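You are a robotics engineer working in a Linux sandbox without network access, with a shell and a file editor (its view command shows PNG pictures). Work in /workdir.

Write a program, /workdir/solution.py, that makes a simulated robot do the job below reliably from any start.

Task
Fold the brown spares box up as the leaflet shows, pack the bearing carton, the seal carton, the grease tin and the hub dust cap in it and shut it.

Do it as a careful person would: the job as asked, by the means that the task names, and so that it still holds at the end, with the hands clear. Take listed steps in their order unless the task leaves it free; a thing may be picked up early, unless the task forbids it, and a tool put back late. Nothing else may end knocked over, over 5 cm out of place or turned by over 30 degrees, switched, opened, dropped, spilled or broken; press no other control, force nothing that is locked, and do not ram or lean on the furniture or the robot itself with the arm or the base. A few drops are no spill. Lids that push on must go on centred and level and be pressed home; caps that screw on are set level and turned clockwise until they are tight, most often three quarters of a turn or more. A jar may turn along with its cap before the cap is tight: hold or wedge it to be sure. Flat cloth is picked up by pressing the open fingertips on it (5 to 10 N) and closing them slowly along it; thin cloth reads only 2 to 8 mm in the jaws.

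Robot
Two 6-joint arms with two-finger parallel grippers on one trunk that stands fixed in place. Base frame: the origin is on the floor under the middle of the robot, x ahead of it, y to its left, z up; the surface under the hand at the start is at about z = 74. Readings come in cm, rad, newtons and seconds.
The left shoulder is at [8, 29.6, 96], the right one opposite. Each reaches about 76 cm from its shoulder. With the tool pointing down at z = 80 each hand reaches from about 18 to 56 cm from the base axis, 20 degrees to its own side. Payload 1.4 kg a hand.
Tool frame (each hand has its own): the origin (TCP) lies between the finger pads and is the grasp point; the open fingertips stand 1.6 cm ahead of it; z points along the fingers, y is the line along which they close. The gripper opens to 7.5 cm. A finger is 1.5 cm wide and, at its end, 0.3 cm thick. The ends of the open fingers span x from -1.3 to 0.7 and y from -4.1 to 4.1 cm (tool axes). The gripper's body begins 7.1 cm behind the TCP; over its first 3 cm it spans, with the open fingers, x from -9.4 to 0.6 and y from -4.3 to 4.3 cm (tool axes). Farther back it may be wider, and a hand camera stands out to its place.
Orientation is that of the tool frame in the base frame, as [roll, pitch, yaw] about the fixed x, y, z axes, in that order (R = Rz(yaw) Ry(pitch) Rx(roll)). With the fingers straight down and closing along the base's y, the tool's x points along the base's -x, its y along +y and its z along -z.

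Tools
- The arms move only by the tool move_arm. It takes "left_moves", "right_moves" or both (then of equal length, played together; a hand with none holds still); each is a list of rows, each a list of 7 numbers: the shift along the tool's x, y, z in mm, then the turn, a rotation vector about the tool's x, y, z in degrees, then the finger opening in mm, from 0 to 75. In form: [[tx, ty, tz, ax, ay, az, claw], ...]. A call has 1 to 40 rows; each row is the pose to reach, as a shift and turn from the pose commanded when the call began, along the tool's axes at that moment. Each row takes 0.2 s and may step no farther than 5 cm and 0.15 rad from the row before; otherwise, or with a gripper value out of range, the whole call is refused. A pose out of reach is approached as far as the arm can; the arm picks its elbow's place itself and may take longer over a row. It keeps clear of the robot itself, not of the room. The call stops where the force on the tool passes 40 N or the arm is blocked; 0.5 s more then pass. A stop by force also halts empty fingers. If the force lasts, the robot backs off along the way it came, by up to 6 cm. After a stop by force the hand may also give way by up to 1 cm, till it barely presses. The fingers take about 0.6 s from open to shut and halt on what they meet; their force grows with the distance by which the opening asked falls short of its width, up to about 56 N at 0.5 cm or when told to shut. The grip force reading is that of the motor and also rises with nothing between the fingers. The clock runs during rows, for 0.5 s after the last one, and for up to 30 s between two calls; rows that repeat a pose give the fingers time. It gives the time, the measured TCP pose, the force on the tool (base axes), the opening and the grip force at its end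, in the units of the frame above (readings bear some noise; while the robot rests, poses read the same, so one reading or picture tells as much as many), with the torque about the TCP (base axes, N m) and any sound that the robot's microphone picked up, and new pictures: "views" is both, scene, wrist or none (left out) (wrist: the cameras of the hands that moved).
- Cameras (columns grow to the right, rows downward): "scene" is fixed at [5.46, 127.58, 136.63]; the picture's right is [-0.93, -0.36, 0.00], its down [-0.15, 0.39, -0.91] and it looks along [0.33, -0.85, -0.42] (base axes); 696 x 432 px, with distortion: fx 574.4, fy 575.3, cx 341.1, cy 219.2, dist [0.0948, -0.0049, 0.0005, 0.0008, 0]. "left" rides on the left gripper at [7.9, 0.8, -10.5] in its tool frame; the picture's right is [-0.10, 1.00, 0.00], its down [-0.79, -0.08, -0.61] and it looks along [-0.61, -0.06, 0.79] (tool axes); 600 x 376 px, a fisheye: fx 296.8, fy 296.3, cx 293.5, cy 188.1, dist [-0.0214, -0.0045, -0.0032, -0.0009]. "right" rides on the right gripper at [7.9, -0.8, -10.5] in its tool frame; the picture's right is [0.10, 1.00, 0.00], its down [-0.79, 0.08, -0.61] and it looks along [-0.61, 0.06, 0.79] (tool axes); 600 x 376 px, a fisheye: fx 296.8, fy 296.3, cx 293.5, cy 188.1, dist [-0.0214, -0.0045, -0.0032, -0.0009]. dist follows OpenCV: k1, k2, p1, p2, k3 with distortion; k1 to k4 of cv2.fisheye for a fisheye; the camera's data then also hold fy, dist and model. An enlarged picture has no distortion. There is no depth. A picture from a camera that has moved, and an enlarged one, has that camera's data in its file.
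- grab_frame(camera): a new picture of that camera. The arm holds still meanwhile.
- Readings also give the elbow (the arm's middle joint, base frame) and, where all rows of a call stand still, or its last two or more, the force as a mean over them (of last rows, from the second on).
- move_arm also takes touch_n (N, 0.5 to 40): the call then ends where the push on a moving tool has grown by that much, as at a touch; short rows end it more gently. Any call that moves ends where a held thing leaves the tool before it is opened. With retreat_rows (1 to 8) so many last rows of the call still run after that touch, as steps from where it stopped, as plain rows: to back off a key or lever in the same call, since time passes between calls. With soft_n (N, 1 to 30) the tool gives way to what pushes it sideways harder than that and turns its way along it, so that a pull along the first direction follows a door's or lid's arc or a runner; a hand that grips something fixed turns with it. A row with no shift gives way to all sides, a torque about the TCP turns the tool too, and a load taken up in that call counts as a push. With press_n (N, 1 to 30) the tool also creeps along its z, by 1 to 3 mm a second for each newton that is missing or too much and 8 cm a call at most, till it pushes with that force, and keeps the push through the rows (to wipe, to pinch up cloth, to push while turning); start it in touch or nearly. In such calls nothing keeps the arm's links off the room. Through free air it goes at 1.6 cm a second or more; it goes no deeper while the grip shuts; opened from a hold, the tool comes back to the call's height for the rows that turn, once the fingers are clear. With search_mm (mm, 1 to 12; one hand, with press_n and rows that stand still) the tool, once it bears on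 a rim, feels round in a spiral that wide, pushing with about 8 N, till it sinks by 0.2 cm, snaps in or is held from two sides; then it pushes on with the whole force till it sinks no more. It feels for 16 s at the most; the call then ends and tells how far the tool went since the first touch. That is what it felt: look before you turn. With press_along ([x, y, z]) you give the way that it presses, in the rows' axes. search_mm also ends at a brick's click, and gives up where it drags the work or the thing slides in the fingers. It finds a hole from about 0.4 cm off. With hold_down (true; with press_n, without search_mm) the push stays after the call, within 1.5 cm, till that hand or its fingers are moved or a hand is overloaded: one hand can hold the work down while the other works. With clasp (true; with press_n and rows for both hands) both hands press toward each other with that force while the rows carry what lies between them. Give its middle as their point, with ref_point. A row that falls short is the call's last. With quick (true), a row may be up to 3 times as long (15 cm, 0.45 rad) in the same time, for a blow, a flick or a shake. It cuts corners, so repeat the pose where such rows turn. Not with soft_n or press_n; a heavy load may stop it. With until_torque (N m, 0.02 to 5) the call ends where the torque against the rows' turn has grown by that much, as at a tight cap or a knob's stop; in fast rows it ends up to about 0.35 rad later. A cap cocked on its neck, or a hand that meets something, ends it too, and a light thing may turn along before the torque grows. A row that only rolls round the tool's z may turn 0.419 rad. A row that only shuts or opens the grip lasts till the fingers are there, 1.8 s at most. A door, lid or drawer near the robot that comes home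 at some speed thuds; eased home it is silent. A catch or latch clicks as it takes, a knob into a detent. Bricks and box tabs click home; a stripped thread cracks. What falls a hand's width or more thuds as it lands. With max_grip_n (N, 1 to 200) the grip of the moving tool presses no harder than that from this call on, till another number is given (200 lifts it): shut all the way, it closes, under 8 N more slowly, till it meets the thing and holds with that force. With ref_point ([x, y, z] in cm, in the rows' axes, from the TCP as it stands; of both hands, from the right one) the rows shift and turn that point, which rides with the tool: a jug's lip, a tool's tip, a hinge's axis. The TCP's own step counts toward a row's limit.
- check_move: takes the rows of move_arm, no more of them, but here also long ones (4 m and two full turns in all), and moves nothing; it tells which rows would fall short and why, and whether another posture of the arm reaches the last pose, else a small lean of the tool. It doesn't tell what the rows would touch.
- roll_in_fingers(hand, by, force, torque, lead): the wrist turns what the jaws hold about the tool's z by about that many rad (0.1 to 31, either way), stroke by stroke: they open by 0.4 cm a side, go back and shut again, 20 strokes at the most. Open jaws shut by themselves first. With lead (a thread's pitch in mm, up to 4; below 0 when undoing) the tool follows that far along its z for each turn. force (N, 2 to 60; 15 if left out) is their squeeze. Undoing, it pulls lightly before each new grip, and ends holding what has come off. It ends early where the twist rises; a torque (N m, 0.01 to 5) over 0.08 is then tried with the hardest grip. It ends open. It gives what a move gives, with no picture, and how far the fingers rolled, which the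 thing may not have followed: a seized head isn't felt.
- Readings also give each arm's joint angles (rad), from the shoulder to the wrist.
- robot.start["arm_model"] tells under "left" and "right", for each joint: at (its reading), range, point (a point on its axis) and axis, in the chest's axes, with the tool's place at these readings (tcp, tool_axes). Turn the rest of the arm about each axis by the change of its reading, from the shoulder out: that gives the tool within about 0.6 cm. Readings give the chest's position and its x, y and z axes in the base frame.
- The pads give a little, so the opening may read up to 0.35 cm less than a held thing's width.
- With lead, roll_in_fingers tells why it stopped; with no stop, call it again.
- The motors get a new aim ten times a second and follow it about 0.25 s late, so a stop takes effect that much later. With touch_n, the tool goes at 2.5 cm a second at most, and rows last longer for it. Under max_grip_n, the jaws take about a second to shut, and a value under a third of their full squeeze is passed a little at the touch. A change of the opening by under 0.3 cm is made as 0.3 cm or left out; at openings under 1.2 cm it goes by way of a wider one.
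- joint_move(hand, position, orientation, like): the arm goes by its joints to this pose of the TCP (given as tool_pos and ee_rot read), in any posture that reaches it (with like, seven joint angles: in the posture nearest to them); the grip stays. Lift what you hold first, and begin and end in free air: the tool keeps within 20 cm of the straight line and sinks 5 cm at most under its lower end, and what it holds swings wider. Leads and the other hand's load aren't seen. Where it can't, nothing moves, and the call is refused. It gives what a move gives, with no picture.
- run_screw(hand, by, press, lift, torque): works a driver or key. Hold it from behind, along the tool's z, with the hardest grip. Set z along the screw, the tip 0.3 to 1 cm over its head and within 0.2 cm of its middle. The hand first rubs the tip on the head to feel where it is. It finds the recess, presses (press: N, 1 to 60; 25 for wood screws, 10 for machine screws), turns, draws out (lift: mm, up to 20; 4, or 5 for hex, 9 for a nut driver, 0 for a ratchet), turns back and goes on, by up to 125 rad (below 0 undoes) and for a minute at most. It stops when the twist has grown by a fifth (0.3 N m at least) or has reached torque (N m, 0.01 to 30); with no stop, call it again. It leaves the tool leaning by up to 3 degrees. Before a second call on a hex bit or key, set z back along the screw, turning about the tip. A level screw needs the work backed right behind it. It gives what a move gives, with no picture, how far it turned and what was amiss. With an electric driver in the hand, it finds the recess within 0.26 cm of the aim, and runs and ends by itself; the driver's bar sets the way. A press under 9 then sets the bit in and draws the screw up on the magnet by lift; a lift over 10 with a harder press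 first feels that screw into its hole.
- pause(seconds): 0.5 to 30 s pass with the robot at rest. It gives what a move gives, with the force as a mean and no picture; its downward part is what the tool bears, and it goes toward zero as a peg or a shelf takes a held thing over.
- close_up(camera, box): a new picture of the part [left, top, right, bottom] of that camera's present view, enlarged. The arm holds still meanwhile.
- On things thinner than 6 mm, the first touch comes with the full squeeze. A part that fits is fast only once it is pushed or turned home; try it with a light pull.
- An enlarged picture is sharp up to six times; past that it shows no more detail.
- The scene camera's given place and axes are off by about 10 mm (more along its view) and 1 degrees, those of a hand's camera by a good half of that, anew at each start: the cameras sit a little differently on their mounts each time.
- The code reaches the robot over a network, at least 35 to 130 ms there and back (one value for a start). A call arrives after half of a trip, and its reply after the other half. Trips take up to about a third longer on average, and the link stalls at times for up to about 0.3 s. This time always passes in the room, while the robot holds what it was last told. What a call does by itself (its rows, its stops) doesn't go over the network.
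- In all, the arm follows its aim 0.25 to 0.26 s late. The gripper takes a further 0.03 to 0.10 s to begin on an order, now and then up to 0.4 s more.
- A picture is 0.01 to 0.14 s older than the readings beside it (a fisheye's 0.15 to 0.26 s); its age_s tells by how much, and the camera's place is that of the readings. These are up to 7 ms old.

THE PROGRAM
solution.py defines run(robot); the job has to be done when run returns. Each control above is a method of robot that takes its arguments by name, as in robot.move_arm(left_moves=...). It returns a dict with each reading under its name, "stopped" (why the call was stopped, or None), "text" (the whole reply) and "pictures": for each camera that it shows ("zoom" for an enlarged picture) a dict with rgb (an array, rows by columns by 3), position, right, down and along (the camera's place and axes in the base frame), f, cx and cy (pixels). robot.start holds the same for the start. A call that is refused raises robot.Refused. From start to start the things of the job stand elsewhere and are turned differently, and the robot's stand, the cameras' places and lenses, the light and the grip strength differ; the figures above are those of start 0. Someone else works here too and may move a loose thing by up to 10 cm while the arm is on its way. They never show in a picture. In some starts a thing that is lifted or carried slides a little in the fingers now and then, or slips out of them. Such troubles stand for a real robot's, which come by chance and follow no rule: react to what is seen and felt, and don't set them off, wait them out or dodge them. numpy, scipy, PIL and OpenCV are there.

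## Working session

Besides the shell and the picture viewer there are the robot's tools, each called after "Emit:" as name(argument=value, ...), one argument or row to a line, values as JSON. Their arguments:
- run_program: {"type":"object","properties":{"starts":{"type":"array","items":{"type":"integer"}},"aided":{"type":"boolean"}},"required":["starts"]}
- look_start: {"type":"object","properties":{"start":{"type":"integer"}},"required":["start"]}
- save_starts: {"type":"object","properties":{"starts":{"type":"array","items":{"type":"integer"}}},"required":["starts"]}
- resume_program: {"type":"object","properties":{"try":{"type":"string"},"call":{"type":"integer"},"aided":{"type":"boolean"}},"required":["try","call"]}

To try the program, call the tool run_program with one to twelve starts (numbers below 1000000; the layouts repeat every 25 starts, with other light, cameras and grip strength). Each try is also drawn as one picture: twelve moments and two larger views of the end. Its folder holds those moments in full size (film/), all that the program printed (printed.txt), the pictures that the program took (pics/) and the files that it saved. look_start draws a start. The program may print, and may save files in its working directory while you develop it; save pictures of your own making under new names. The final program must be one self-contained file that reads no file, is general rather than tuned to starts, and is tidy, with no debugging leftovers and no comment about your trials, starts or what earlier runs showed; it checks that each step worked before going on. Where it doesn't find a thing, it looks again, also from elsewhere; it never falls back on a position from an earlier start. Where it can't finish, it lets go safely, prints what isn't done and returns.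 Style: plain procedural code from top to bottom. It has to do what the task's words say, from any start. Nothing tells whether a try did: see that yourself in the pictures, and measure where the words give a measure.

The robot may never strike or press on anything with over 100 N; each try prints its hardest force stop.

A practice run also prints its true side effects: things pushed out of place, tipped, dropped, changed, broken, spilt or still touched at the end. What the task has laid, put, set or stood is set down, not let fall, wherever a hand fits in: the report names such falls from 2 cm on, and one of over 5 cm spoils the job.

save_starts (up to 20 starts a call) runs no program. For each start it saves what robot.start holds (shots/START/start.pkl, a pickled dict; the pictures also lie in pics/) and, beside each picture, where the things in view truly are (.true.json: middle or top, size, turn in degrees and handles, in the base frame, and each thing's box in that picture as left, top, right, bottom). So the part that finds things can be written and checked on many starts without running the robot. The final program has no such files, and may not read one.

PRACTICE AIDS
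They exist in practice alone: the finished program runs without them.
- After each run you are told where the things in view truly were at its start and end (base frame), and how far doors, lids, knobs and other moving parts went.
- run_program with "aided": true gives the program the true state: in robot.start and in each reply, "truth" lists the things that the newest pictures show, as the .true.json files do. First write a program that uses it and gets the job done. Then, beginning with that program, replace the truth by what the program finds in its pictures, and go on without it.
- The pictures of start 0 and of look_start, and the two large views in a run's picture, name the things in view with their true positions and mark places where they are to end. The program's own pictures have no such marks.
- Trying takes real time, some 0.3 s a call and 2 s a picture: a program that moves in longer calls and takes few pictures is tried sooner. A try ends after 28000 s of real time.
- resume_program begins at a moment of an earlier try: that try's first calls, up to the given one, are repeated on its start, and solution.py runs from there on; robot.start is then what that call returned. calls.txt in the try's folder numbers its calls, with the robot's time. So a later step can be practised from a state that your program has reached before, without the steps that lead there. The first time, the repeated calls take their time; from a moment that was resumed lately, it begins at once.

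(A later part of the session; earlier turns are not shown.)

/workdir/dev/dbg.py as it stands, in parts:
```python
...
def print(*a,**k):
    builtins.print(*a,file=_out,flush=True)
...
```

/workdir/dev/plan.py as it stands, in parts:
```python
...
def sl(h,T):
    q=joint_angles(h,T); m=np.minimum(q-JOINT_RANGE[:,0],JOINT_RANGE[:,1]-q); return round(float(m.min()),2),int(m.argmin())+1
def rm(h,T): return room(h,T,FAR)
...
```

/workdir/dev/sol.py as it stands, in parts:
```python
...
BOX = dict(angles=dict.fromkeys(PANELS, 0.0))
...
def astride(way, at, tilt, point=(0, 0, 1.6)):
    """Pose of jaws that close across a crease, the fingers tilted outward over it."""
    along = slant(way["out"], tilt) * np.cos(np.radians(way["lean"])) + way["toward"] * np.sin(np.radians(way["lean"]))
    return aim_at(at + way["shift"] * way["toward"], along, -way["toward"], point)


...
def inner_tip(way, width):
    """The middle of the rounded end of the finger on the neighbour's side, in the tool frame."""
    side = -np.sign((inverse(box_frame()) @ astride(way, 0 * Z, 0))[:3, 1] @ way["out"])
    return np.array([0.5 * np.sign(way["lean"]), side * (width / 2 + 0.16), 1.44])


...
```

```bash
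cd /workdir; cat dev/dbg.py; cat dev/build.sh dev/dry dev/o dev/z dev/zc; echo ------; cat dev/plan.py; echo -----; cat dev/coll.py
```

```text
# ---- development hooks
import pickle, time
LOG=[]
_call=call
def call(name,**a):
    r=_call(name,**a)
    STATE['n']=STATE.get('n',0)+1
    for l in r.get('text','').splitlines():
        if any(k in l.lower() for k in ('sound','heard','click','thud')): print('  ~',STATE['n'],l[:120])
    LOG.append(dict(n=STATE['n'],name=name,args=a,r=r,aim={h:ARM[h]['aim'] for h in HANDS},cmd={h:ARM[h]['command'] for h in HANDS},tool={h:tool_now(h) for h in HANDS},cams={c:camera_now(c) for c in ('scene',)+HANDS} if 'mount' in ARM['right'] else None,box=pickle.loads(pickle.dumps(BOX))))
    return r
def _state():
    return dict(ARM=ARM,BOX=BOX,STATE={k:v for k,v in STATE.items() if k!='robot'},pictures=STATE['robot'].start['pictures'])
def mark(name):
    pickle.dump(_state(),open(f'mark_{name}.pkl','wb')); print('MARK',name,'call',STATE['n'],'t',STATE['reading']['time_s'])
def restore(robot,run,name):
    d=pickle.load(open(f'/workdir/runs/{run}/mark_{name}.pkl','rb'))
    ARM.update(d['ARM']); BOX.update(d['BOX']); STATE.update(d['STATE']); STATE['robot']=robot
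    robot.start['pictures']=d['pictures']; BOX.setdefault('angles',dict.fromkeys(PANELS,0.0))
    for h in HANDS: ARM[h].setdefault('push',np.zeros(3)); ARM[h].setdefault('touch',1.6*Z)
def save(): pickle.dump(dict(log=LOG,start=STATE['robot'].start,**_state()),open('log.pkl','wb'))
SHORT={'right front ear':'RFe','left front ear':'LFe','right back ear':'RBe','left back ear':'LBe','right side':'R','left side':'L','front wall':'F','wall top':'top','inner wall':'inn','back wall':'B','lid':'lid','lid flap':'flap','left lid wing':'Lw','right lid wing':'Rw'}
def truth_line(r):
    t=r.get('truth') or []
    if isinstance(t,dict): t=t['things']
    o=[]
    for x in t:
        if x['name']=='brown spares box': o.insert(0,f"box {x['centre'][0]},{x['centre'][1]},{x['yaw']:.0f}"+(f" tilt {x['tilt']}" if x['tilt'] else ''))
        elif x['name'][17:] in SHORT and abs(x['now'])>1.5: o.append(f"{SHORT[x['name'][17:]]}={x['now']:.0f}")
    return ' '.join(o)
def tell(label='',who=HANDS,cam='scene'):
    r=call('grab_frame',camera=cam); R=STATE['reading']
    F=inverse(box_frame()); f=lambda v:np.round(v,1).tolist()
    def one(h):
        q=read_joints(h); tau=STIFFNESS*(joint_angles(h,ARM[h]['command'])-q); w=np.array([1/.5,1/1.4,1/.9,1/.12,1/.09,1/.09])
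        force=np.linalg.lstsq(leverage(h,q,ARM[h]['touch'])*w[:,None],tau*w,rcond=None)[0]
        T=F@tool_now(h)
        g=lambda v,n:' '.join(f'{x:.{n}f}' for x in v)
        return f"{h[0]} tip({g(carry(T,ARM[h]['touch']),2)}) rot({g(np.degrees(turn_vector(T[:3,:3]@(F@ARM[h]['aim'])[:3,:3].T)),0)}) F({g(F[:3,:3]@force,0)}) o{R[h+'_opening']} g{R[h+'_finger_force']:.0f}"
    STATE['truth']=r.get('truth')
    print(f"[{STATE['n']}] {label}: {truth_line(r)} |",*[one(h) for h in HANDS if h in who and tool_now(h)[2,3]<92])
    return r

def adopt(gauge=(0.8,-0.1)):
    """take place and angles from the last truth"""
    if DRY: return
    t=STATE['truth']; t=t['things'] if isinstance(t,dict) else t
    for x in t:
        if x['name']=='brown spares box': BOX['place']=np.array([x['centre'][0]+gauge[0],x['centre'][1]+gauge[1],x['yaw']])
        elif x['name'][17:] in PANELS: BOX['angles'][x['name'][17:]]=x['now']
import builtins
_out=open('out.txt','w')
def print(*a,**k):
    builtins.print(*a,file=_out,flush=True)
_play=play
def play(tracks,**o):
    ok=_play(tracks,**o)
    if not ok and STATE.get('strict',True): raise Failed('cut short')
    return ok
def peek(hand,at,r=2.0):
    """zoom round a box-frame point"""
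    return enlarge(hand,carry(box_frame(),[np.add(at,[a,b,c]) for a in(-r,r) for b in(-r,r) for c in (-r/2,r/2)]))
import os,sys
sys.path.insert(0,'/workdir/dev')
import coll
DRY=os.environ.get('DRY')
def audit(tracks):
    n=max(map(len,tracks.values())); worst={}
    def note(k,v):
        if v<worst.get(k[0],(1e9,))[0]: worst[k[0]]=(round(float(v),2),k[1])
    for i in range(0,n):
        c={}
        for h in HANDS:
            q,g=(tracks[h][min(i,len(tracks[h])-1)][:2] if h in tracks else (ARM[h]['q'],ARM[h]['grip']))
            c[h]=a=coll.capsules(globals(),h,q,g/10)
            if h in tracks:
                m=np.minimum(q-JOINT_RANGE[:,0],JOINT_RANGE[:,1]-q); note(('slack',f'{h[0]} J{m.argmin()+1} row{i}/{n}'),m.min())
                d=coll.platform(a); note(('body',f'{h[0]} {coll.NAMES[a[3][d.argmin()]]} row{i}/{n}'),d.min())
                w=true_tool(h,q,0)@inverse(chain(h,q)[0]); d=np.minimum(carry(w,a[0])[:,2],carry(w,a[1])[:,2])-a[2]-TABLE; d[a[3]==0]=99
                note(('table',f'{h[0]} {coll.NAMES[a[3][d.argmin()]]} row{i}/{n}'),d.min())
        d=coll.arm_arm(c['left'],c['right']); a,b=np.unravel_index(d.argmin(),d.shape)
        note(('arms',f"{coll.NAMES[c['left'][3][a]]}-{coll.NAMES[c['right'][3][b]]} row{i}/{n}"),d.min())
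    bad={k:v for k,v in worst.items() if v[0]<dict(slack=0.08,body=3,table=0.5,arms=3)[k]}
    if bad:
        f=sys._getframe(1); where=[]
        while f:
            if f.f_code.co_name not in('play','go','swing','<module>','audit') and 'solution' in f.f_code.co_filename: where.append(f'{f.f_code.co_name}:{f.f_lineno}')
            f=f.f_back
        print('  ! '+' '.join(where[:2]),bad)
_play2=play
def play(tracks,**o):
    if DRY: audit(tracks)
    return _play2(tracks,**o)
if DRY:
    print=builtins.print
    def call(name,**a):
        R=dict(STATE['reading'],stopped=None,text='')
        for h in HANDS:
            T=chain(h,ARM[h]['q'])[0]
            R.update({h+'_tool_pos':T[:3,3],h+'_ee_rot':Rotation.from_matrix(T[:3,:3]).as_euler('xyz'),h+'_opening':ARM[h]['grip']/10})
        R['time_s']=R['time_s']+0.6+0.2*len(a.get('left_moves') or a.get('right_moves') or [])
        STATE['reading']=R; return R
    tell=peek=snap=mark=save=sight_blank=lambda *a,**k:None
def look(label='',who=''):
    tell(label,who); adopt()
def show(w): print('  way',w['hand'],w['toward'].astype(int).tolist(),w['lean'],w['shift'],round(w['margin'],1))
def lift(name):
    w=way_to_pinch(name,BOX['place']); print(name); show(w)
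    pinch_up(name,w); look('lifted')
def bend(name,most):
    w=way_to_bend(name,BOX['place'],most); print(name); show(w)
    grip_and_bend(name,w,most); let_spring(name,w,most); look('bent')
#!/bin/bash
# build.sh exp.py  -> solution.py with dev hooks ; build.sh final -> clean
cd /workdir
if [ "$1" = final ]; then cat src/*.py | grep -v "# dev$" > solution.py; else cat src/*.py dev/dbg.py "$1" > solution.py; fi
python3 -m py_compile solution.py && cat src/*.py > dev/sol.py
#!/bin/bash
# dev/dry exp.py : build and dry-run
cd /workdir; dev/build.sh $1 && cd /tmp && DRY=1 python3 -c "
import runpy,types
g=runpy.run_path('/workdir/solution.py'); g['run'](types.SimpleNamespace(start={})); print('dry end t',round(g['run'].__globals__['STATE']['reading']['time_s']))" 2>&1 | uniq | grep -v 'end of its reach' | cut -c1-230 | tail -${2:-25}
#!/bin/bash
for d in $(ls -dt /workdir/runs/* | head -${1:-1} | tac); do echo $d; cut -c1-${W:-300} $d/out.txt; done
#!/usr/bin/env python3
# dev/z [cols] [scale] [first] [last] [kind]: montage of pictures of the last run
import sys,glob,os,pickle,numpy as np,cv2
sys.path.insert(0,'/workdir/dev')
a=sys.argv[1:]+[None]*6
d=max(glob.glob('/workdir/runs/*'),key=os.path.getmtime) if not a[5] else glob.glob('/workdir/runs/'+a[5]+'*')[0]
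L=pickle.load(open(d+'/log.pkl','rb'))['log']
cols=int(a[0] or 4); W=int(a[1] or 400); kind=a[4] or 'zoom'
ims=[]
for e in L:
    if not(int(a[2] or 0)<=e['n']<=int(a[3] or 9999)): continue
    for k,p in (e['r'].get('pictures') or {}).items():
        if k in kind.split(','):
            im=p['rgb']; s=min(W/im.shape[1],W*.75/im.shape[0]); im=cv2.resize(im,None,fx=s,fy=s,interpolation=cv2.INTER_AREA)
            im=np.ascontiguousarray(im); cv2.putText(im,str(e['n']),(3,14),0,0.5,(255,255,0),1); ims.append(im)
h=max(i.shape[0] for i in ims); w=max(i.shape[1] for i in ims); rows=(len(ims)+cols-1)//cols
o=np.zeros((h*rows,w*cols,3),np.uint8)
for k,i in enumerate(ims): o[h*(k//cols):h*(k//cols)+i.shape[0],w*(k%cols):w*(k%cols)+i.shape[1]]=i
cv2.imwrite('/tmp/a.png',o[...,::-1]); print(len(ims),o.shape)
#!/usr/bin/env python3
# dev/zc cols first last [halfwidth cm] [x y z box frame] : crops of scene pictures round the box, last run
import sys,glob,os,pickle,numpy as np,cv2
sys.path.insert(0,'/workdir/dev')
from sol import *
a=sys.argv[1:]
d=max(glob.glob('/workdir/runs/*'),key=os.path.getmtime)
L=pickle.load(open(d+'/log.pkl','rb'))['log']
cols=int(a[0]); r=float(a[3]) if len(a)>3 else 20; at=[float(v) for v in a[4:7]] if len(a)>4 else [0,0,4]
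ims=[]; W=1320//cols
for e in L:
    if not(int(a[1])<=e['n']<=int(a[2])): continue
    p=(e['r'].get('pictures') or {}).get('scene')
    if p is None: continue
    P=carry(on_table(*e['box']['place']),at); C=e['cams']['scene']
    u,v=project(p,C,P); s=p['f']*r/np.linalg.norm(P-C[:3,3])
    k=W/(2*s); M=np.array([[k,0,W/2-k*u],[0,k,W*.375-k*v]])
    im=cv2.warpAffine(p['rgb'],M,(W,int(W*.75)),flags=cv2.INTER_CUBIC); cv2.putText(im,str(e['n']),(3,14),0,0.5,(255,255,0),1); ims.append(im)
h,w=ims[0].shape[:2]; rows=(len(ims)+cols-1)//cols
o=np.zeros((h*rows,w*cols,3),np.uint8)
for k,i in enumerate(ims): o[h*(k//cols):h*(k//cols)+h,w*(k%cols):w*(k%cols)+w]=i
cv2.imwrite('/tmp/a.png',o[...,::-1]); print(len(ims),o.shape)
------
import sys; sys.path.insert(0,'/workdir/dev')
from sol import *
import coll, sol
for h in HANDS: ARM[h]=dict(errors=np.zeros(30),warp=np.eye(4))
FAR=np.array([[500.,0,0]])
def sl(h,T):
    q=joint_angles(h,T); m=np.minimum(q-JOINT_RANGE[:,0],JOINT_RANGE[:,1]-q); return round(float(m.min()),2),int(m.argmin())+1
def rm(h,T): return room(h,T,FAR)
def aa(Tl,Tr,gl=3,gr=3):
    a=coll.capsules(vars(sol),'left',joint_angles('left',Tl),gl); b=coll.capsules(vars(sol),'right',joint_angles('right',Tr),gr)
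    return float(coll.arm_arm(a,b).min())
def flap_grip(way,back,lid,flap):
    frame=panel_frames({**BOX['angles'],'back wall':back,'lid':lid,'lid flap':flap})['lid flap']
    return astride(way,carry(frame,[0,34.3,0.15]),back+lid+flap-90)
FOLDED={'left side':90,'right side':90,'front wall':90,'wall top':90,'inner wall':90,'left front ear':90,'right front ear':90,'left back ear':80,'right back ear':80,'left lid wing':90,'right lid wing':90}
def rims(**a):
    BOX['angles']=dict.fromkeys(PANELS,0.0); BOX['angles'].update(FOLDED); BOX['angles'].update({'back wall':a.get('B',0),'lid':a.get('L',0),'lid flap':a.get('f',0)})
    return box_rims()
def rr(h,T,R=FAR): return min(room(h,T,R),rm(h,pose(1.5*unit(T[:3,3]-[6,30*SIDE[h],96]))@T))
def S(x): return str(x).replace('np.float64','')
PLATE=np.array([(-4.4,0,-2.9,1.0),(-2.3,0,-0.9,0.7),(-0.3,0,-2.5,1.0),(-0.8,0,-5.5,1.6),(-4.4,0,-5.5,1.6),(-6.4,0,-4.2,1.3),(1.5,0,-11,1.8),(6,0,-11.2,1.5),(-4.4,0,-13.3,3),(-4.4,0,-7.8,1.3)])
ALL=np.vstack([HAND_BALLS,PLATE])
def faces(skip=('floor',),**a):
    rims(**a); fr=panel_frames(BOX['angles']); pts=[]
    for n,p in PANELS.items():
        if n in skip: continue
        c=p['corners']; g=np.array([(x,y,.15) for x in np.arange(c[:,0].min(),c[:,0].max(),.8) for y in np.arange(c[:,1].min(),c[:,1].max(),.8) if cv2.pointPolygonTest(c[:,:2].astype(np.float32),(float(x),float(y)),False)>=0]).reshape(-1,3)
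        e=np.vstack([np.linspace(a_,b,12) for a_,b in zip(c,np.roll(c,1,0))])
        pts.append(carry(fr[n],np.vstack([g,e])))
    return np.vstack(pts)
from scipy.spatial import cKDTree
def clear(T,tree,balls=ALL):
    c=carry(inverse(box_frame())@T,balls[:,:3]); return float(np.min(np.minimum(tree.query(c)[0]-0.15,c[:,2]-0.3)-balls[:,3]))
def dirn(a,b): return unit([np.tan(np.radians(a)),np.tan(np.radians(b)),-1])
def cam(r): return np.array([np.cos(np.radians(r)),np.sin(np.radians(r)),0])
-----
"""capsule model of the arms (dev only)"""
import numpy as np
def capsules(S,hand,q,o):
    T,ax=S['chain'](hand,q); carry=S['carry']; h=o/2
    c=lambda p:carry(T,p)
    W=c([-4.4,0,-16.63]); out=ax[4][1]*S['SIDE'][hand]
    caps=[]
    for s in(-1,1):
        caps+=[(c([0,s*(h+.3),1.0]),c([-0.6,s*(h+1),-6]),0.7,0),(c([-4.4,s*(h+.4),-2.6]),c([-8.4,s*(h+1),-5.2]),1.0,1)]
    for x in(-0.8,-8): caps.append((c([x,-4,-7.8]),c([x,4,-7.8]),1.3,2))
    caps+=[(c([-4.4,0,-9]),W,3.0,3),(c([0,0,-11]),c([8.3,0,-11.5]),1.8,4),(W,W+6*out,4.0,5),(W,ax[3][0],3.2,6),(ax[3][0],ax[2][0],3.8,7),(ax[2][0],ax[1][0],4.8,8)]
    return np.array([k[0] for k in caps]),np.array([k[1] for k in caps]),np.array([k[2] for k in caps]),np.array([k[3] for k in caps])
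NAMES='tip plate rail motor camera housing link fore upper'.split()
def pts(c,n=7):
    s=np.linspace(0,1,n)[None,:,None]
    return c[0][:,None]*(1-s)+c[1][:,None]*s
def arm_arm(a,b):
    A,B=pts(a),pts(b)
    return np.linalg.norm(A[:,None,:,None]-B[None,:,None,:],axis=-1).min((2,3))-a[2][:,None]-b[2][None]
def platform(a,front=15.5,top=89.5,low=83):
    A=pts(a)[:-1]
    d=np.stack([np.maximum(A[...,0]-front,0),np.maximum(np.abs(A[...,1])-48,0),np.maximum(np.maximum(A[...,2]-top,low-A[...,2]),0)],-1)
    return np.linalg.norm(d,axis=-1).min(1)-a[2][:-1]
```

```bash
cd /workdir; cat dev/e13.py; echo ------E5; cat dev/e5.py; echo ------E6; cat dev/e6.py; echo -----E8; cat dev/e8.py; echo -----E9; cat dev/e9.py; echo ----E10; cat dev/e10.py
```

```text
def flap_grip(way,back,lid,flap):
    frame=panel_frames({**BOX['angles'],'back wall':back,'lid':lid,'lid flap':flap})['lid flap']
    return astride(way,carry(frame,[0,34.3,0.15]),back+lid+flap-90)
def raise_lid(way):
    hand=way['hand']; holder=OTHER[hand]; F=box_frame()[:3,:3]
    go({hand:[(flap_grip(way,0,0,68),0,0*Z)]})
    hold_down(holder,(0,11.5,0.3),15,slant(Y,20),about(Z,300)@X); tell('held',holder)
    go({hand:[(flap_grip(way,0,a,70-a),0,2*Z) for a in (10,20,30,40,55)]},speed=6,rest=1); tell('L55')
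    go({hand:[(flap_grip(way,0,a,70-a),0,0*Z) for a in (40,22)]},speed=6)
    let_go(holder)
    hold_down(holder,(-2.5,-2,0.3),22,[0.21,0.53,-1],about(Z,240)@X); tell('held')
    go({hand:[flap_grip(way,0,a,70-a) for a in (35,50)]},speed=8)
    for b,l,t in ((20,50,5),(45,42,4),(70,32,5),(88,25,6)):
        go({hand:[(flap_grip(way,b,l,max(70-b-l,-15)),0,t*F@np.array([0,np.cos(np.radians(b+l)),np.sin(np.radians(b+l))]))]},speed=6,rest=1); tell(f'B{b}')
    go({hand:[(flap_grip(way,b,l,f),0,0*Z) for b,l,f in ((65,22,-5),(45,18,15),(33,14,40),(33,14,70),(33,14,105))]},rest=2); tell('flap')
    tool=flap_grip(way,36,18,55)
    go({hand:[tool,(tool,35),tool,backed(tool,5)]}); look('let')
    let_go(holder)
ITEMS={'bearing carton':dict(hand='left',width=5.4,height=2.0,square=True,spot=(-3.5,-3.8)),'seal carton':dict(hand='left',width=5.6,height=1.8,square=True,spot=(3.5,-3.8)),
 'grease tin':dict(hand='right',width=5.0,height=2.1,square=False,spot=(-3.5,3.4)),'hub dust cap':dict(hand='right',width=5.0,height=2.2,square=False,spot=(3.5,3.4))}
def item_grip(x,y,z,azimuth,lean):
    return pose([x,y,TABLE+z+0.9],about(Z,azimuth+180)@about(Y,-lean)@DOWN)@pose(-1.1*Z)
def pack(name,x,y,yaw):
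    it=ITEMS[name]; hand=it['hand']; home=np.degrees(np.arctan2(30*SIDE[hand]-y,6-x))
    LEAN=20 if name[0]=="b" else 12
    az=home+((yaw-home+45)%90-45 if it['square'] else 0)
    tool=item_grip(x,y,0,az,LEAN)
    swing({hand:raised(tool,7)},{hand:75}); go({hand:[raised(tool,3),tool]},speed=6,rest=1)
    go({hand:[(tool,0)]},speed=30,rest=4,max_grip_n=20); tell('took',hand)
    at=carry(box_frame(),[*it['spot'],0]); goal=item_grip(at[0],at[1],0.3,BOX['place'][2]+(-90 if hand=='left' else 0),LEAN)
    go({hand:[raised(tool,7.5)]})
    if hand=='right': swing({hand:item_grip(25,-22,7.5,197,0)},rest=0)
    swing({hand:raised(goal,7.2)})
    go({hand:[raised(goal,1)]},speed=6); go({hand:[(goal,0,-3*Z)]},speed=3,rest=2); tell('down',hand)
    w=10*opening(hand)+7
    go({hand:[(goal,w,0*Z)]},speed=30,rest=2); go({hand:[raised(goal,8)]})
    if hand=='right': swing({hand:item_grip(25,-22,7.5,197,0)},rest=0)
def shut_lid():
    F=box_frame()[:3,:3]; fwd=-F[:,1]
    wb=dict(out=Y,toward=-X,lean=25,shift=0); wf=dict(out=Y,toward=-X,lean=0,shift=0)
    def behind(y,z,tilt,width=0,push=0): return astride(wb,np.array([0,y,z]),tilt,inner_tip(wb,width)),10*width,push*fwd
    def fork(e,f,push=0,a=1.5,b=3.0,up=0):
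        fr=panel_frames({**BOX['angles'],'back wall':90,'lid':90-e,'lid flap':f})
        U,L=carry(fr['lid'],[0,31.75-a,-0.16]),carry(fr['lid flap'],[0,31.75+b,-0.16]); v=U-L; w=np.linalg.norm(v)-0.32
        return raised(astride(wf,L,np.degrees(np.arctan2(v[2],v[1])),inner_tip(wf,w)),up),10*w,push*F@fr['lid flap'][:3,2]
    stop=astride(wf,np.array([0,-9.45,4]),55)
    ARM['left']['touch']=ARM['right']['touch']=1.6*Z
    swing({'left':raised(backed(stop,4),5),'right':behind(33,12,-70)[0]},{'left':0,'right':0})
    go({'left':[backed(stop,3),stop],'right':[behind(28,7.5,-72),behind(19,7.5,-72)]})
    for y,z,t,p,s in ((14,8.5,-65,2,0),(9.5,8.7,-60,3,1.5),(6,8.7,-55,3,1.5),(4.1,8.7,-50,2,0)):
        go({'left':[(stop,0,-s*fwd)],'right':[behind(y,z,t,0,p)]},speed=6,rest=1); tell(f'y{y}')
    go({'right':[behind(4.1,8.7,-42.5,7.0,1)]},speed=4,rest=1); tell('fork')
    mark('b')
    go({'left':[(backed(stop,6),40,0*Z),(raised(backed(stop,6),10),40),fork(32,50,up=3)]}); tell('above')
    for e,f,p in ((27,52,0),(25,78,2.5),(21,100,5),(19,110,6),(12,108,5)):
        go({'left':[fork(e,f,p)],'right':[behind(4.1,8.7,-42.5,7.0,0.7*p)]},speed=4,rest=1); tell(f'e{e} f{f}')
    mark('c')
    def top(z,tilt,w,down): return astride(wf,np.array([0,-6.5,z]),tilt,inner_tip(wf,w)*[1,-1,1]),10*w,-down*Z
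    go({'left':[top(8.9,20,3.6,1)],'right':[behind(4.1,8.7,-42.5,7.0,0)]},speed=4,rest=1); tell('turned')
    go({'left':[top(7,0,3.6,3),top(5.8,0,3.6,8)]},speed=4,rest=3); tell('pressed')
    mark('d')
    go({'left':[top(6,0,3.6,0),top(14,0,3.6,0)],'right':[behind(6,11,-42.5,7),behind(12,17,-42.5,7)]}); look('free')
    call('pause',seconds=10); look('later')
def run(robot):
    restore(robot,'048_start8','w'); STATE['strict']=False
    try:
        move_box(np.array([39,2.5,202]),['right side','left side']); look('B')
        lift('lid flap')
        w=dict(hand='right',out=Y,toward=-X,lean=38,shift=0)
        grip_and_bend('lid flap',w,68)
        raise_lid(w)
        swing({h:rest_pose(h) for h in HANDS}); look('rest')
        for name,x,y,yaw in (('bearing carton',57.9,33.8,-130),('seal carton',35.3,32,-110),('grease tin',41.4,-41.4,0),('hub dust cap',50.4,-45.9,0)):
            if name=='grease tin': swing({'left':rest_pose('left')})
            pack(name,x+0.8,y-0.1,yaw)
        swing({h:rest_pose(h) for h in HANDS}); look('rest')
        mark('a')
        shut_lid()
    except Failed as e: print('FAILED',e)
    finally: save()
------E5
def front_grip(way,front,total,soft):
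    frame=panel_frames({**BOX['angles'],'front wall':front,'wall top':0,'inner wall':0,soft:total-front})['inner wall']
    return astride(way,carry(frame,[0,-18.24,0.15]),total-90)
def raise_front(way,soft,begin,total=104,most=88):
    hand=way['hand']; inward=box_frame()[:3,1]
    hold_down(OTHER[hand],(1.5,2.5,0.3),22,slant(-Y,30),X); tell('held',OTHER[hand])
    for a,b,push in ((0,30,4*Z),(30,most,4*inward+4*Z)):
        go({hand:[(front_grip(way,f,begin+(total-begin)*f/most,soft),0,push) for f in np.linspace(a,b,7)[1:]]},speed=6,rest=1); tell(f'F{b}')
    tool=front_grip(way,55,112,soft)
    go({hand:[(front_grip(way,f,112+(total-112)*(f-55)/(most-55),soft),0,0*Z) for f in np.linspace(most,55,4)[1:]]+[(tool,45),tool,backed(tool,4.5)]}); look('let')
def roll_over(way):
    hand=way['hand']; inward=box_frame()[:3,1]
    def at(u,z,tilt,width,push=0,down=0):
        return astride(way,np.array([0,u-9.15,z]),tilt,inner_tip(way,width)*[1,-1,1]),10*width,push*inward-down*Z
    ARM[hand]['touch']=1.6*Z
    go({hand:[at(-6,14,-15,4.2),at(-11,9,-45,4.2),at(-10,3.0,-50,4.2),at(-6,3.0,-50,4.2,1,1),at(-3,3.0,-50,4.2,3,2)]}); tell('p2',hand)
    go({hand:[at(-0.3,3.3,-50,4.2,3,3)]},speed=5); tell('p3',hand)
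    go({hand:[at(-0.3,3.3,-44,4.2,3,3),at(-0.3,3.3,-28,3.1,3,3)]},speed=4); tell('p4',hand)
    go({hand:[at(-0.3,3.3,-13,2.2,3,2),at(-0.3,3.0,0,1.6,3,0)]},speed=3); tell('p5',hand)
    go({hand:[at(-0.3,1.5,0,1.6,3,0)]},speed=3); tell('p6',hand); peek(OTHER[hand],(5,-8.5,1.5),3)
    tool=at(-0.3,1.5,0,0.96)[0]
    go({hand:[(tool,0,2*inward)]},speed=3,rest=4,max_grip_n=25); tell('pinch25',hand); peek(OTHER[hand],(5,-8.5,1.5),3)
    go({hand:[(tool,0,-20*Z)]},speed=3,rest=3,max_grip_n=200); tell('pinch+down',hand); peek(OTHER[hand],(5,-8.5,1.5),3)
    mark('b')
    go({hand:[(tool,0,0*Z),(tool,20)]},speed=3,rest=2); tell('open20',hand); peek(OTHER[hand],(5,-8.5,1.5),3)
def run(robot):
    restore(robot,'038_start8','c'); STATE['strict']=False
    try:
        name='inner wall'
        w=dict(hand='left',out=-Y,toward=-X,lean=0,shift=0)
        grip_and_bend(name,w,120)
        go({'left':[(face_grip(name,w,a),0,0*Z) for a in (110,100)]}); look('100')
        raise_front(w,name,100)
        mark('a')
        roll_over(w)
    except Failed as e: print('FAILED',e)
    finally: save()
------E6
def roll_over(way):
    hand=way['hand']; inward=box_frame()[:3,1]
    def at(u,z,tilt,width,push=0,down=0,lean=0):
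        return astride(dict(way,lean=lean),np.array([0,u-9.15,z]),tilt,inner_tip(way,width)*[1,-1,1]),10*width,push*inward-down*Z
    def arc(theta,front=85,d=3.2,z=3.0,push=0,down=0):
        f,t=np.radians([front,theta])
        corner=np.array([-5.98*np.cos(f),0.15+5.98*np.sin(f)])
        a=corner+d*np.array([-np.cos(t),np.sin(t)])+0.31*np.array([np.sin(t),np.cos(t)])
        b=np.array([-0.31-(z-0.15)/np.tan(f),z]); v=a-b
        return at(*b,-np.degrees(np.arctan2(v[1],v[0])),np.linalg.norm(v)-0.32,push,down)
    ARM[hand]['touch']=1.6*Z
    go({hand:[at(-6,14,-15,5),at(-11,9,-45,5),at(-10,3.2,-52,5),at(-6,3.2,-52,5,1,0),at(-3,3.2,-52,5,1,1)]})
    go({hand:[arc(160,push=1,down=2)]+[arc(t,down=5+(t>190)*3) for t in (170,180,190,200,210,220)]},speed=4,rest=2); tell('220',hand)
    go({hand:[at(-0.4,2.7,-5,2.2,1,8)]},speed=3,rest=1); tell('p5',hand)
    tool=at(-0.3,2.6,0,0.96)[0]
    go({hand:[(tool,0,-8*Z)]},speed=3,rest=4,max_grip_n=200); tell('pinch',hand)
    mark('b')
    tool=at(-0.3,1.2,0,0.96,0,0,-18)[0]
    go({hand:[(at(-0.3,1.5,0,0.96,0,0,-12)[0],0,-4*Z)]},speed=4,rest=1,max_grip_n=12); tell('l12',hand)
    ARM[hand]['touch']=np.array([-8.5,0,-6.1])
    for down in (8,16,22,26):
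        go({hand:[(tool,0,-down*Z)]},speed=3,rest=2); tell(down,hand)
    peek(OTHER[hand],(5,-8.5,1.5),3)
    mark('c')
    go({hand:[(tool,0,0*Z)]},speed=5,rest=2); tell('unload',hand)
    go({hand:[at(-0.8,1.5,0,2.0,0,0,-15)]},speed=3,rest=2); tell('open20',hand); peek(OTHER[hand],(5,-8.5,1.5),3)
def run(robot):
    restore(robot,'044_start8','a'); STATE['strict']=False
    try:
        roll_over(dict(hand='left',out=-Y,toward=-X,lean=0,shift=-4))
    except Failed as e: print('FAILED',e)
    finally: save()
-----E8
def front_grip(way,front,total,soft):
    frame=panel_frames({**BOX['angles'],'front wall':front,'wall top':0,'inner wall':0,soft:total-front})['inner wall']
    return astride(way,carry(frame,[0,-18.24,0.15]),total-90)
def raise_front(way,soft,begin,total=104,most=88):
    hand=way['hand']; inward=box_frame()[:3,1]
    hold_down(OTHER[hand],(1.5,2.5,0.3),22,slant(-Y,30),X); tell('held',OTHER[hand])
    for a,b,push in ((0,30,4*Z),(30,most,4*inward+4*Z)):
        go({hand:[(front_grip(way,f,begin+(total-begin)*f/most,soft),0,push) for f in np.linspace(a,b,7)[1:]]},speed=6,rest=1); tell(f'F{b}')
    tool=front_grip(way,55,112,soft)
    go({hand:[(front_grip(way,f,112+(total-112)*(f-55)/(most-55),soft),0,0*Z) for f in np.linspace(most,55,4)[1:]]+[(tool,45),tool,backed(tool,4.5)]}); look('let')
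def roll_over(way):
    hand=way['hand']; inward=box_frame()[:3,1]
    def at(u,z,tilt,width,push=0,down=0):
        return astride(way,np.array([0,u-9.15,z]),tilt,inner_tip(way,width)*[1,-1,1]),10*width,push*inward-down*Z
    def arc(theta,front=83,d=3.0,z=3.2,push=0,down=0):
        f,t=np.radians([front,theta])
        corner=np.array([-5.98*np.cos(f),0.15+5.98*np.sin(f)])
        a=corner+d*np.array([-np.cos(t),np.sin(t)])+0.31*np.array([np.sin(t),np.cos(t)])
        b=np.array([-0.31-(z-0.15)/np.tan(f),z]); v=a-b
        return at(*b,-np.degrees(np.arctan2(v[1],v[0])),np.linalg.norm(v)-0.32,push,down)
    ARM[hand]['touch']=1.6*Z
    go({hand:[at(-6,14,-15,5),at(-11,9,-45,5),at(-10,3.2,-52,5),at(-6,3.2,-52,5,1,0),at(-3,3.2,-52,5,1,1)]}); tell('p2',hand)
    go({hand:[arc(160,push=1,down=2)]},speed=5); tell('160',hand)
    for t in (180,200,220,240):
        go({hand:[arc(t-10,down=4),arc(t,down=4 if t<230 else 2)]},speed=4); tell(t,hand)
    go({hand:[at(-0.4,3.0,0,1.7,1,0)]},speed=3); tell('p5',hand)
    mark('b')
    go({hand:[at(-0.3,1.5,0,1.7,1,0)]},speed=3); tell('p6',hand); peek(OTHER[hand],(5,-8.5,1.5),3)
    tool=at(-0.3,1.5,0,0.96)[0]
    go({hand:[(tool,0,2*inward)]},speed=3,rest=4,max_grip_n=25); tell('pinch25',hand); peek(OTHER[hand],(5,-8.5,1.5),3)
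    go({hand:[(tool,0,-20*Z)]},speed=3,rest=3,max_grip_n=200); tell('pinch+down',hand); peek(OTHER[hand],(5,-8.5,1.5),3)
    mark('c')
    go({hand:[(tool,0,0*Z),(tool,20)]},speed=3,rest=2); tell('open20',hand); peek(OTHER[hand],(5,-8.5,1.5),3)
def home_way(hand): return box_frame()[:3,:3].T@(np.array([6,30*SIDE[hand],74])-box_frame()[:3,3])
def run(robot):
    restore(robot,'043_start8','a'); STATE['strict']=False
    try:
        lift('wall top')
        move_box(np.array([40,4.5,168]),['right side','left side']); look('E')
        for hand,at,ears in (('left',(0,29,0.3),('right back ear','right front ear','left front ear')),('right',(0,-11,0.3),('left back ear',))):
            swing({hand:rest_pose(hand)})
            hold_down(OTHER[hand],at,10,slant(-np.sign(at[1])*Y,20),home_way(OTHER[hand])-at)
            for name in ears:
                turn_ear(name,hand,152); look(name)
            let_go(OTHER[hand])
        swing({h:rest_pose(h) for h in HANDS}); look('rest')
        mark('e')
        name='inner wall'
        w=dict(hand='left',out=-Y,toward=-X,lean=0,shift=0)
        grip_and_bend(name,w,120)
        go({'left':[(face_grip(name,w,a),0,0*Z) for a in (110,100)]}); look('100')
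        raise_front(w,name,100)
        mark('a')
        roll_over(w)
    except Failed as e: print('FAILED',e)
    finally: save()
-----E9
def run(robot):
    restore(robot,'046_start8','b'); STATE['strict']=False
    way=dict(hand='left',out=-Y,toward=-X,lean=0,shift=-4); hand='left'
    def at(u,z,tilt,width,lean=0):
        return astride(dict(way,lean=lean),np.array([0,u-9.15,z]),tilt,inner_tip(way,width)*[1,-1,1])
    try:
        tool=at(-0.3,1.3,0,0.96,-18)
        go({hand:[(at(-0.3,1.8,0,0.96,-10),13,-3*Z)]},speed=4,rest=1)
        ARM[hand]['touch']=np.array([-8.5,0,-6.1])
        go({hand:[(tool,13,-8*Z),(tool,13,-18*Z),(tool,13,-25*Z)]},speed=3,rest=2); tell('ajar',hand)
        for g in (8.8,13,8.8,13,7.5,13):
            go({hand:[(tool,g)]},speed=30,rest=5); tell(g,hand)
        peek(OTHER[hand],(5,-8.5,1.5),3)
        mark('c')
        go({hand:[(tool,13,0*Z)]},speed=5,rest=2); tell('unload',hand)
        go({hand:[(at(-0.8,1.8,0,2.0,-15),20)]},speed=3,rest=2); tell('open20',hand); peek(OTHER[hand],(5,-8.5,1.5),3)
    except Failed as e: print('FAILED',e)
    finally: save()
----E10
def hard(name,most,seconds):
    w=way_to_bend(name,BOX['place'],most); print(name); show(w)
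    grip_and_bend(name,w,most); crease_hard(name,w,most,seconds); let_spring(name,w,most); look('bent')
def run(robot):
    restore(robot,'047_start8','c'); STATE['strict']=False
    try:
        tool=ARM['left']['aim']
        go({'left':[(tool,13,0*Z),(tool,30),raised(tool,8)]}); ARM['left']['touch']=1.6*Z
        let_go('right'); swing({h:rest_pose(h) for h in HANDS})
        BOX['angles'].update({'front wall':90,'wall top':86,'inner wall':94,'left front ear':90,'right front ear':90}); look('front')
        mark('f')
        move_box(np.array([26,19,222]),['right side','left side']); look('W')
        for name in ('left lid wing','right lid wing'):
            lift(name); hard(name,150,4)
        mark('w')
        lift('lid flap')
        swing({h:rest_pose(h) for h in HANDS})
        mark('a')
    except Failed as e: print('FAILED',e)
    finally: save()
```

```bash
cd /workdir; cat > /tmp/p1.py <<'E'
import sys; sys.path.insert(0,'/workdir/dev')
from plan import *
BOX['place']=np.array([39,2.5,202.])
for lean in (25,35,45):
    wb=dict(out=Y,toward=-X,lean=lean,shift=0)
    for y,z,t in ((33,12,-70),(33,12,-55),(33,12,-40),(28,7.5,-72),(28,7.5,-60),(24,6,-60),(19,7.5,-72),(19,7.5,-62),(14,8.5,-65),(9.5,8.7,-60),(4.1,8.7,-50)):
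        T=astride(wb,np.array([0,y,z]),t,inner_tip(wb,0))
        print(lean,(y,z,t),sl('right',T),round(rm('right',T),1))
E
python3 /tmp/p1.py
```

```text
25 (33, 12, -70) (-0.44, 4) -12.4
25 (33, 12, -55) (0.07, 4) 0.6
25 (33, 12, -40) (0.41, 4) 9.0
25 (28, 7.5, -72) (0.02, 4) -0.6
25 (28, 7.5, -60) (0.43, 4) 9.5
25 (24, 6, -60) (0.43, 5) 9.5
25 (19, 7.5, -72) (0.24, 5) 4.9
25 (19, 7.5, -62) (0.4, 5) 8.9
25 (14, 8.5, -65) (0.38, 5) 8.3
25 (9.5, 8.7, -60) (0.51, 5) 11.5
25 (4.1, 8.7, -50) (0.76, 5) 12.1
35 (33, 12, -70) (0.25, 4) 4.9
35 (33, 12, -55) (0.45, 5) 10.0
35 (33, 12, -40) (0.66, 5) 15.3
35 (28, 7.5, -72) (0.22, 5) 4.1
35 (28, 7.5, -60) (0.39, 5) 8.4
35 (24, 6, -60) (0.4, 5) 8.9
35 (19, 7.5, -72) (0.27, 5) 5.5
35 (19, 7.5, -62) (0.42, 5) 9.2
35 (14, 8.5, -65) (0.44, 5) 9.8
35 (9.5, 8.7, -60) (0.59, 5) 12.5
35 (4.1, 8.7, -50) (0.85, 5) 10.2
45 (33, 12, -70) (0.22, 5) 4.1
45 (33, 12, -55) (0.41, 5) 9.0
45 (33, 12, -40) (0.62, 5) 14.2
45 (28, 7.5, -72) (0.23, 5) 4.5
45 (28, 7.5, -60) (0.38, 5) 8.4
45 (24, 6, -60) (0.43, 5) 9.5
45 (19, 7.5, -72) (0.37, 5) 8.0
45 (19, 7.5, -62) (0.49, 5) 10.9
45 (14, 8.5, -65) (0.55, 5) 12.5
45 (9.5, 8.7, -60) (0.68, 4) 10.9
45 (4.1, 8.7, -50) (0.69, 3) 8.7
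```

```bash
cd /workdir; sed -i 's/behind(33,12,-70)/behind(33,11,-52)/; s/behind(28,7.5,-72),behind(19,7.5,-72)/behind(28,7.5,-66),behind(19,7.5,-70)/' dev/f2.py dev/e13.py; dev/dry dev/e13.py
```

```text
move {'hand': 'left', 'out': array([-1.,  0.,  0.]), 'toward': array([ 0.,  1., -0.]), 'lean': 0, 'shift': -4, 'margin': 5.6} (array([-8.5751318 ,  0.        ,  3.44915061]), 1.2999999999999972)
lid flap
  way right [-1, 0, 0] 10 -2 4.8
dry end t 836
```

Emit:
resume_program(
  try="048_start8",
  call=327,
  aided=true,
)

```text
start 8: the program ran to its end; ended at 874 s after 142 calls; force stops 0; side effects: none; picture: runs/053_start8/film.png
truly, at the start (base frame, cm): brown spares box middle [44.7, 5.0, 74.1], turned 176.0 degrees; bearing carton middle [57.9, 33.8, 75.0], turned -130.0 degrees; brown spares box inside top [44.7, 4.8, 74.3], turned 176.0 degrees; seal carton middle [35.3, 32.0, 74.9], turned -110.0 degrees; grease tin middle [41.4, -41.4, 75.1], turned 3.0 degrees; hub dust cap middle [50.4, -45.9, 75.1], turned -155.0 degrees; brown spares box right back ear middle [32.5, -5.9, 74.1], turned to 0.0 degrees (shut 90.0, open 0.0); brown spares box right lid wing middle [32.7, -17.7, 74.1], turned to 0.0 degrees (shut 90.0, open 0.0); brown spares box back wall middle [43.8, -6.8, 74.1], turned to -0.0 degrees (shut 90.0, open 0.0); brown spares box lid middle [43.0, -18.1, 74.1], turned to 0.0 degrees (shut 90.0, open 0.0); brown spares box right side middle [33.4, 5.8, 74.1], turned to 0.0 degrees (shut 90.0, open 0.0); brown spares box lid flap middle [42.2, -28.9, 74.1], turned to 0.0 degrees (shut 90.0, open 0.0); brown spares box left lid wing middle [53.2, -19.2, 74.1], turned to 0.0 degrees (shut 90.0, open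 0.0); brown spares box left back ear middle [55.1, -7.6, 74.1], turned to 0.0 degrees (shut 90.0, open 0.0); brown spares box right front ear middle [34.3, 17.5, 74.1], turned to -0.0 degrees (shut 90.0, open 0.0); brown spares box left side middle [56.0, 4.1, 74.1], turned to 0.0 degrees (shut 90.0, open 0.0)
truly, at the end (base frame, cm): brown spares box middle [35.1, 48.6, 74.1], turned -164.0 degrees; bearing carton middle [36.9, 53.6, 75.3], turned -163.0 degrees; brown spares box inside top [35.1, 48.4, 74.3], turned -164.0 degrees; seal carton middle [30.3, 51.5, 75.2], turned -166.0 degrees; grease tin middle [44.3, 0.8, 75.1], turned 42.0 degrees; hub dust cap middle [36.3, -3.1, 75.1], turned -114.0 degrees; brown spares box lid flap middle [43.8, 17.5, 80.2], turned to 47.8 degrees (shut 90.0, open 0.0); brown spares box right back ear middle [32.0, 38.0, 76.9], turned to 79.7 degrees (shut 90.0, open 0.0); brown spares box left back ear middle [43.2, 41.2, 76.9], turned to 79.7 degrees (shut 90.0, open 0.0); brown spares box back wall middle [38.3, 37.2, 74.1], turned to 0.0 degrees (shut 90.0, open 0.0); brown spares box lid middle [41.2, 26.6, 76.2], turned to 13.6 degrees (shut 90.0, open 0.0); brown spares box left lid wing middle [49.1, 28.9, 78.3], turned to 89.0 degrees (shut 90.0, open 0.0); brown spares box right side middle [26.7, 46.3, 76.8], turned to 88.7 degrees (shut 90.0, open 0.0); brown spares box right lid wing middle [33.3, 24.5, 78.3], turned to 90.3 degrees (shut 90.0, open 0.0); brown spares box left side middle [43.5, 51.0, 76.8], turned to 88.7 degrees (shut 90.0, open 0.0); brown spares box wall top middle [32.7, 57.1, 79.5], turned to 81.0 degrees (shut 90.0, open 0.0)
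truly, parts that move: brown spares box right back ear turns from 90 (shut) to 0 (open) degrees: 0 at the start, 0 to 88.1 on the way, 79.7 at the end; brown spares box right lid wing turns from 90 (shut) to 0 (open) degrees: 0 at the start, 0 to 90.9 on the way, 90.3 at the end; brown spares box back wall turns from 90 (shut) to 0 (open) degrees: -0 at the start, -0.9 to 83.7 on the way, 0 at the end; brown spares box lid turns from 90 (shut) to 0 (open) degrees: 0 at the start, -0.3 to 54.1 on the way, 13.6 at the end; brown spares box right side turns from 90 (shut) to 0 (open) degrees: 0 at the start, 0 to 89 on the way, 88.7 at the end; brown spares box lid flap turns from 90 (shut) to 0 (open) degrees: 0 at the start, -13.8 to 99.1 on the way, 47.8 at the end; brown spares box left lid wing turns from 90 (shut) to 0 (open) degrees: 0 at the start, 0 to 89.3 on the way, 89 at the end; brown spares box left back ear turns from 90 (shut) to 0 (open) degrees: 0 at the start, 0 to 89.1 on the way, 79.7 at the end
```

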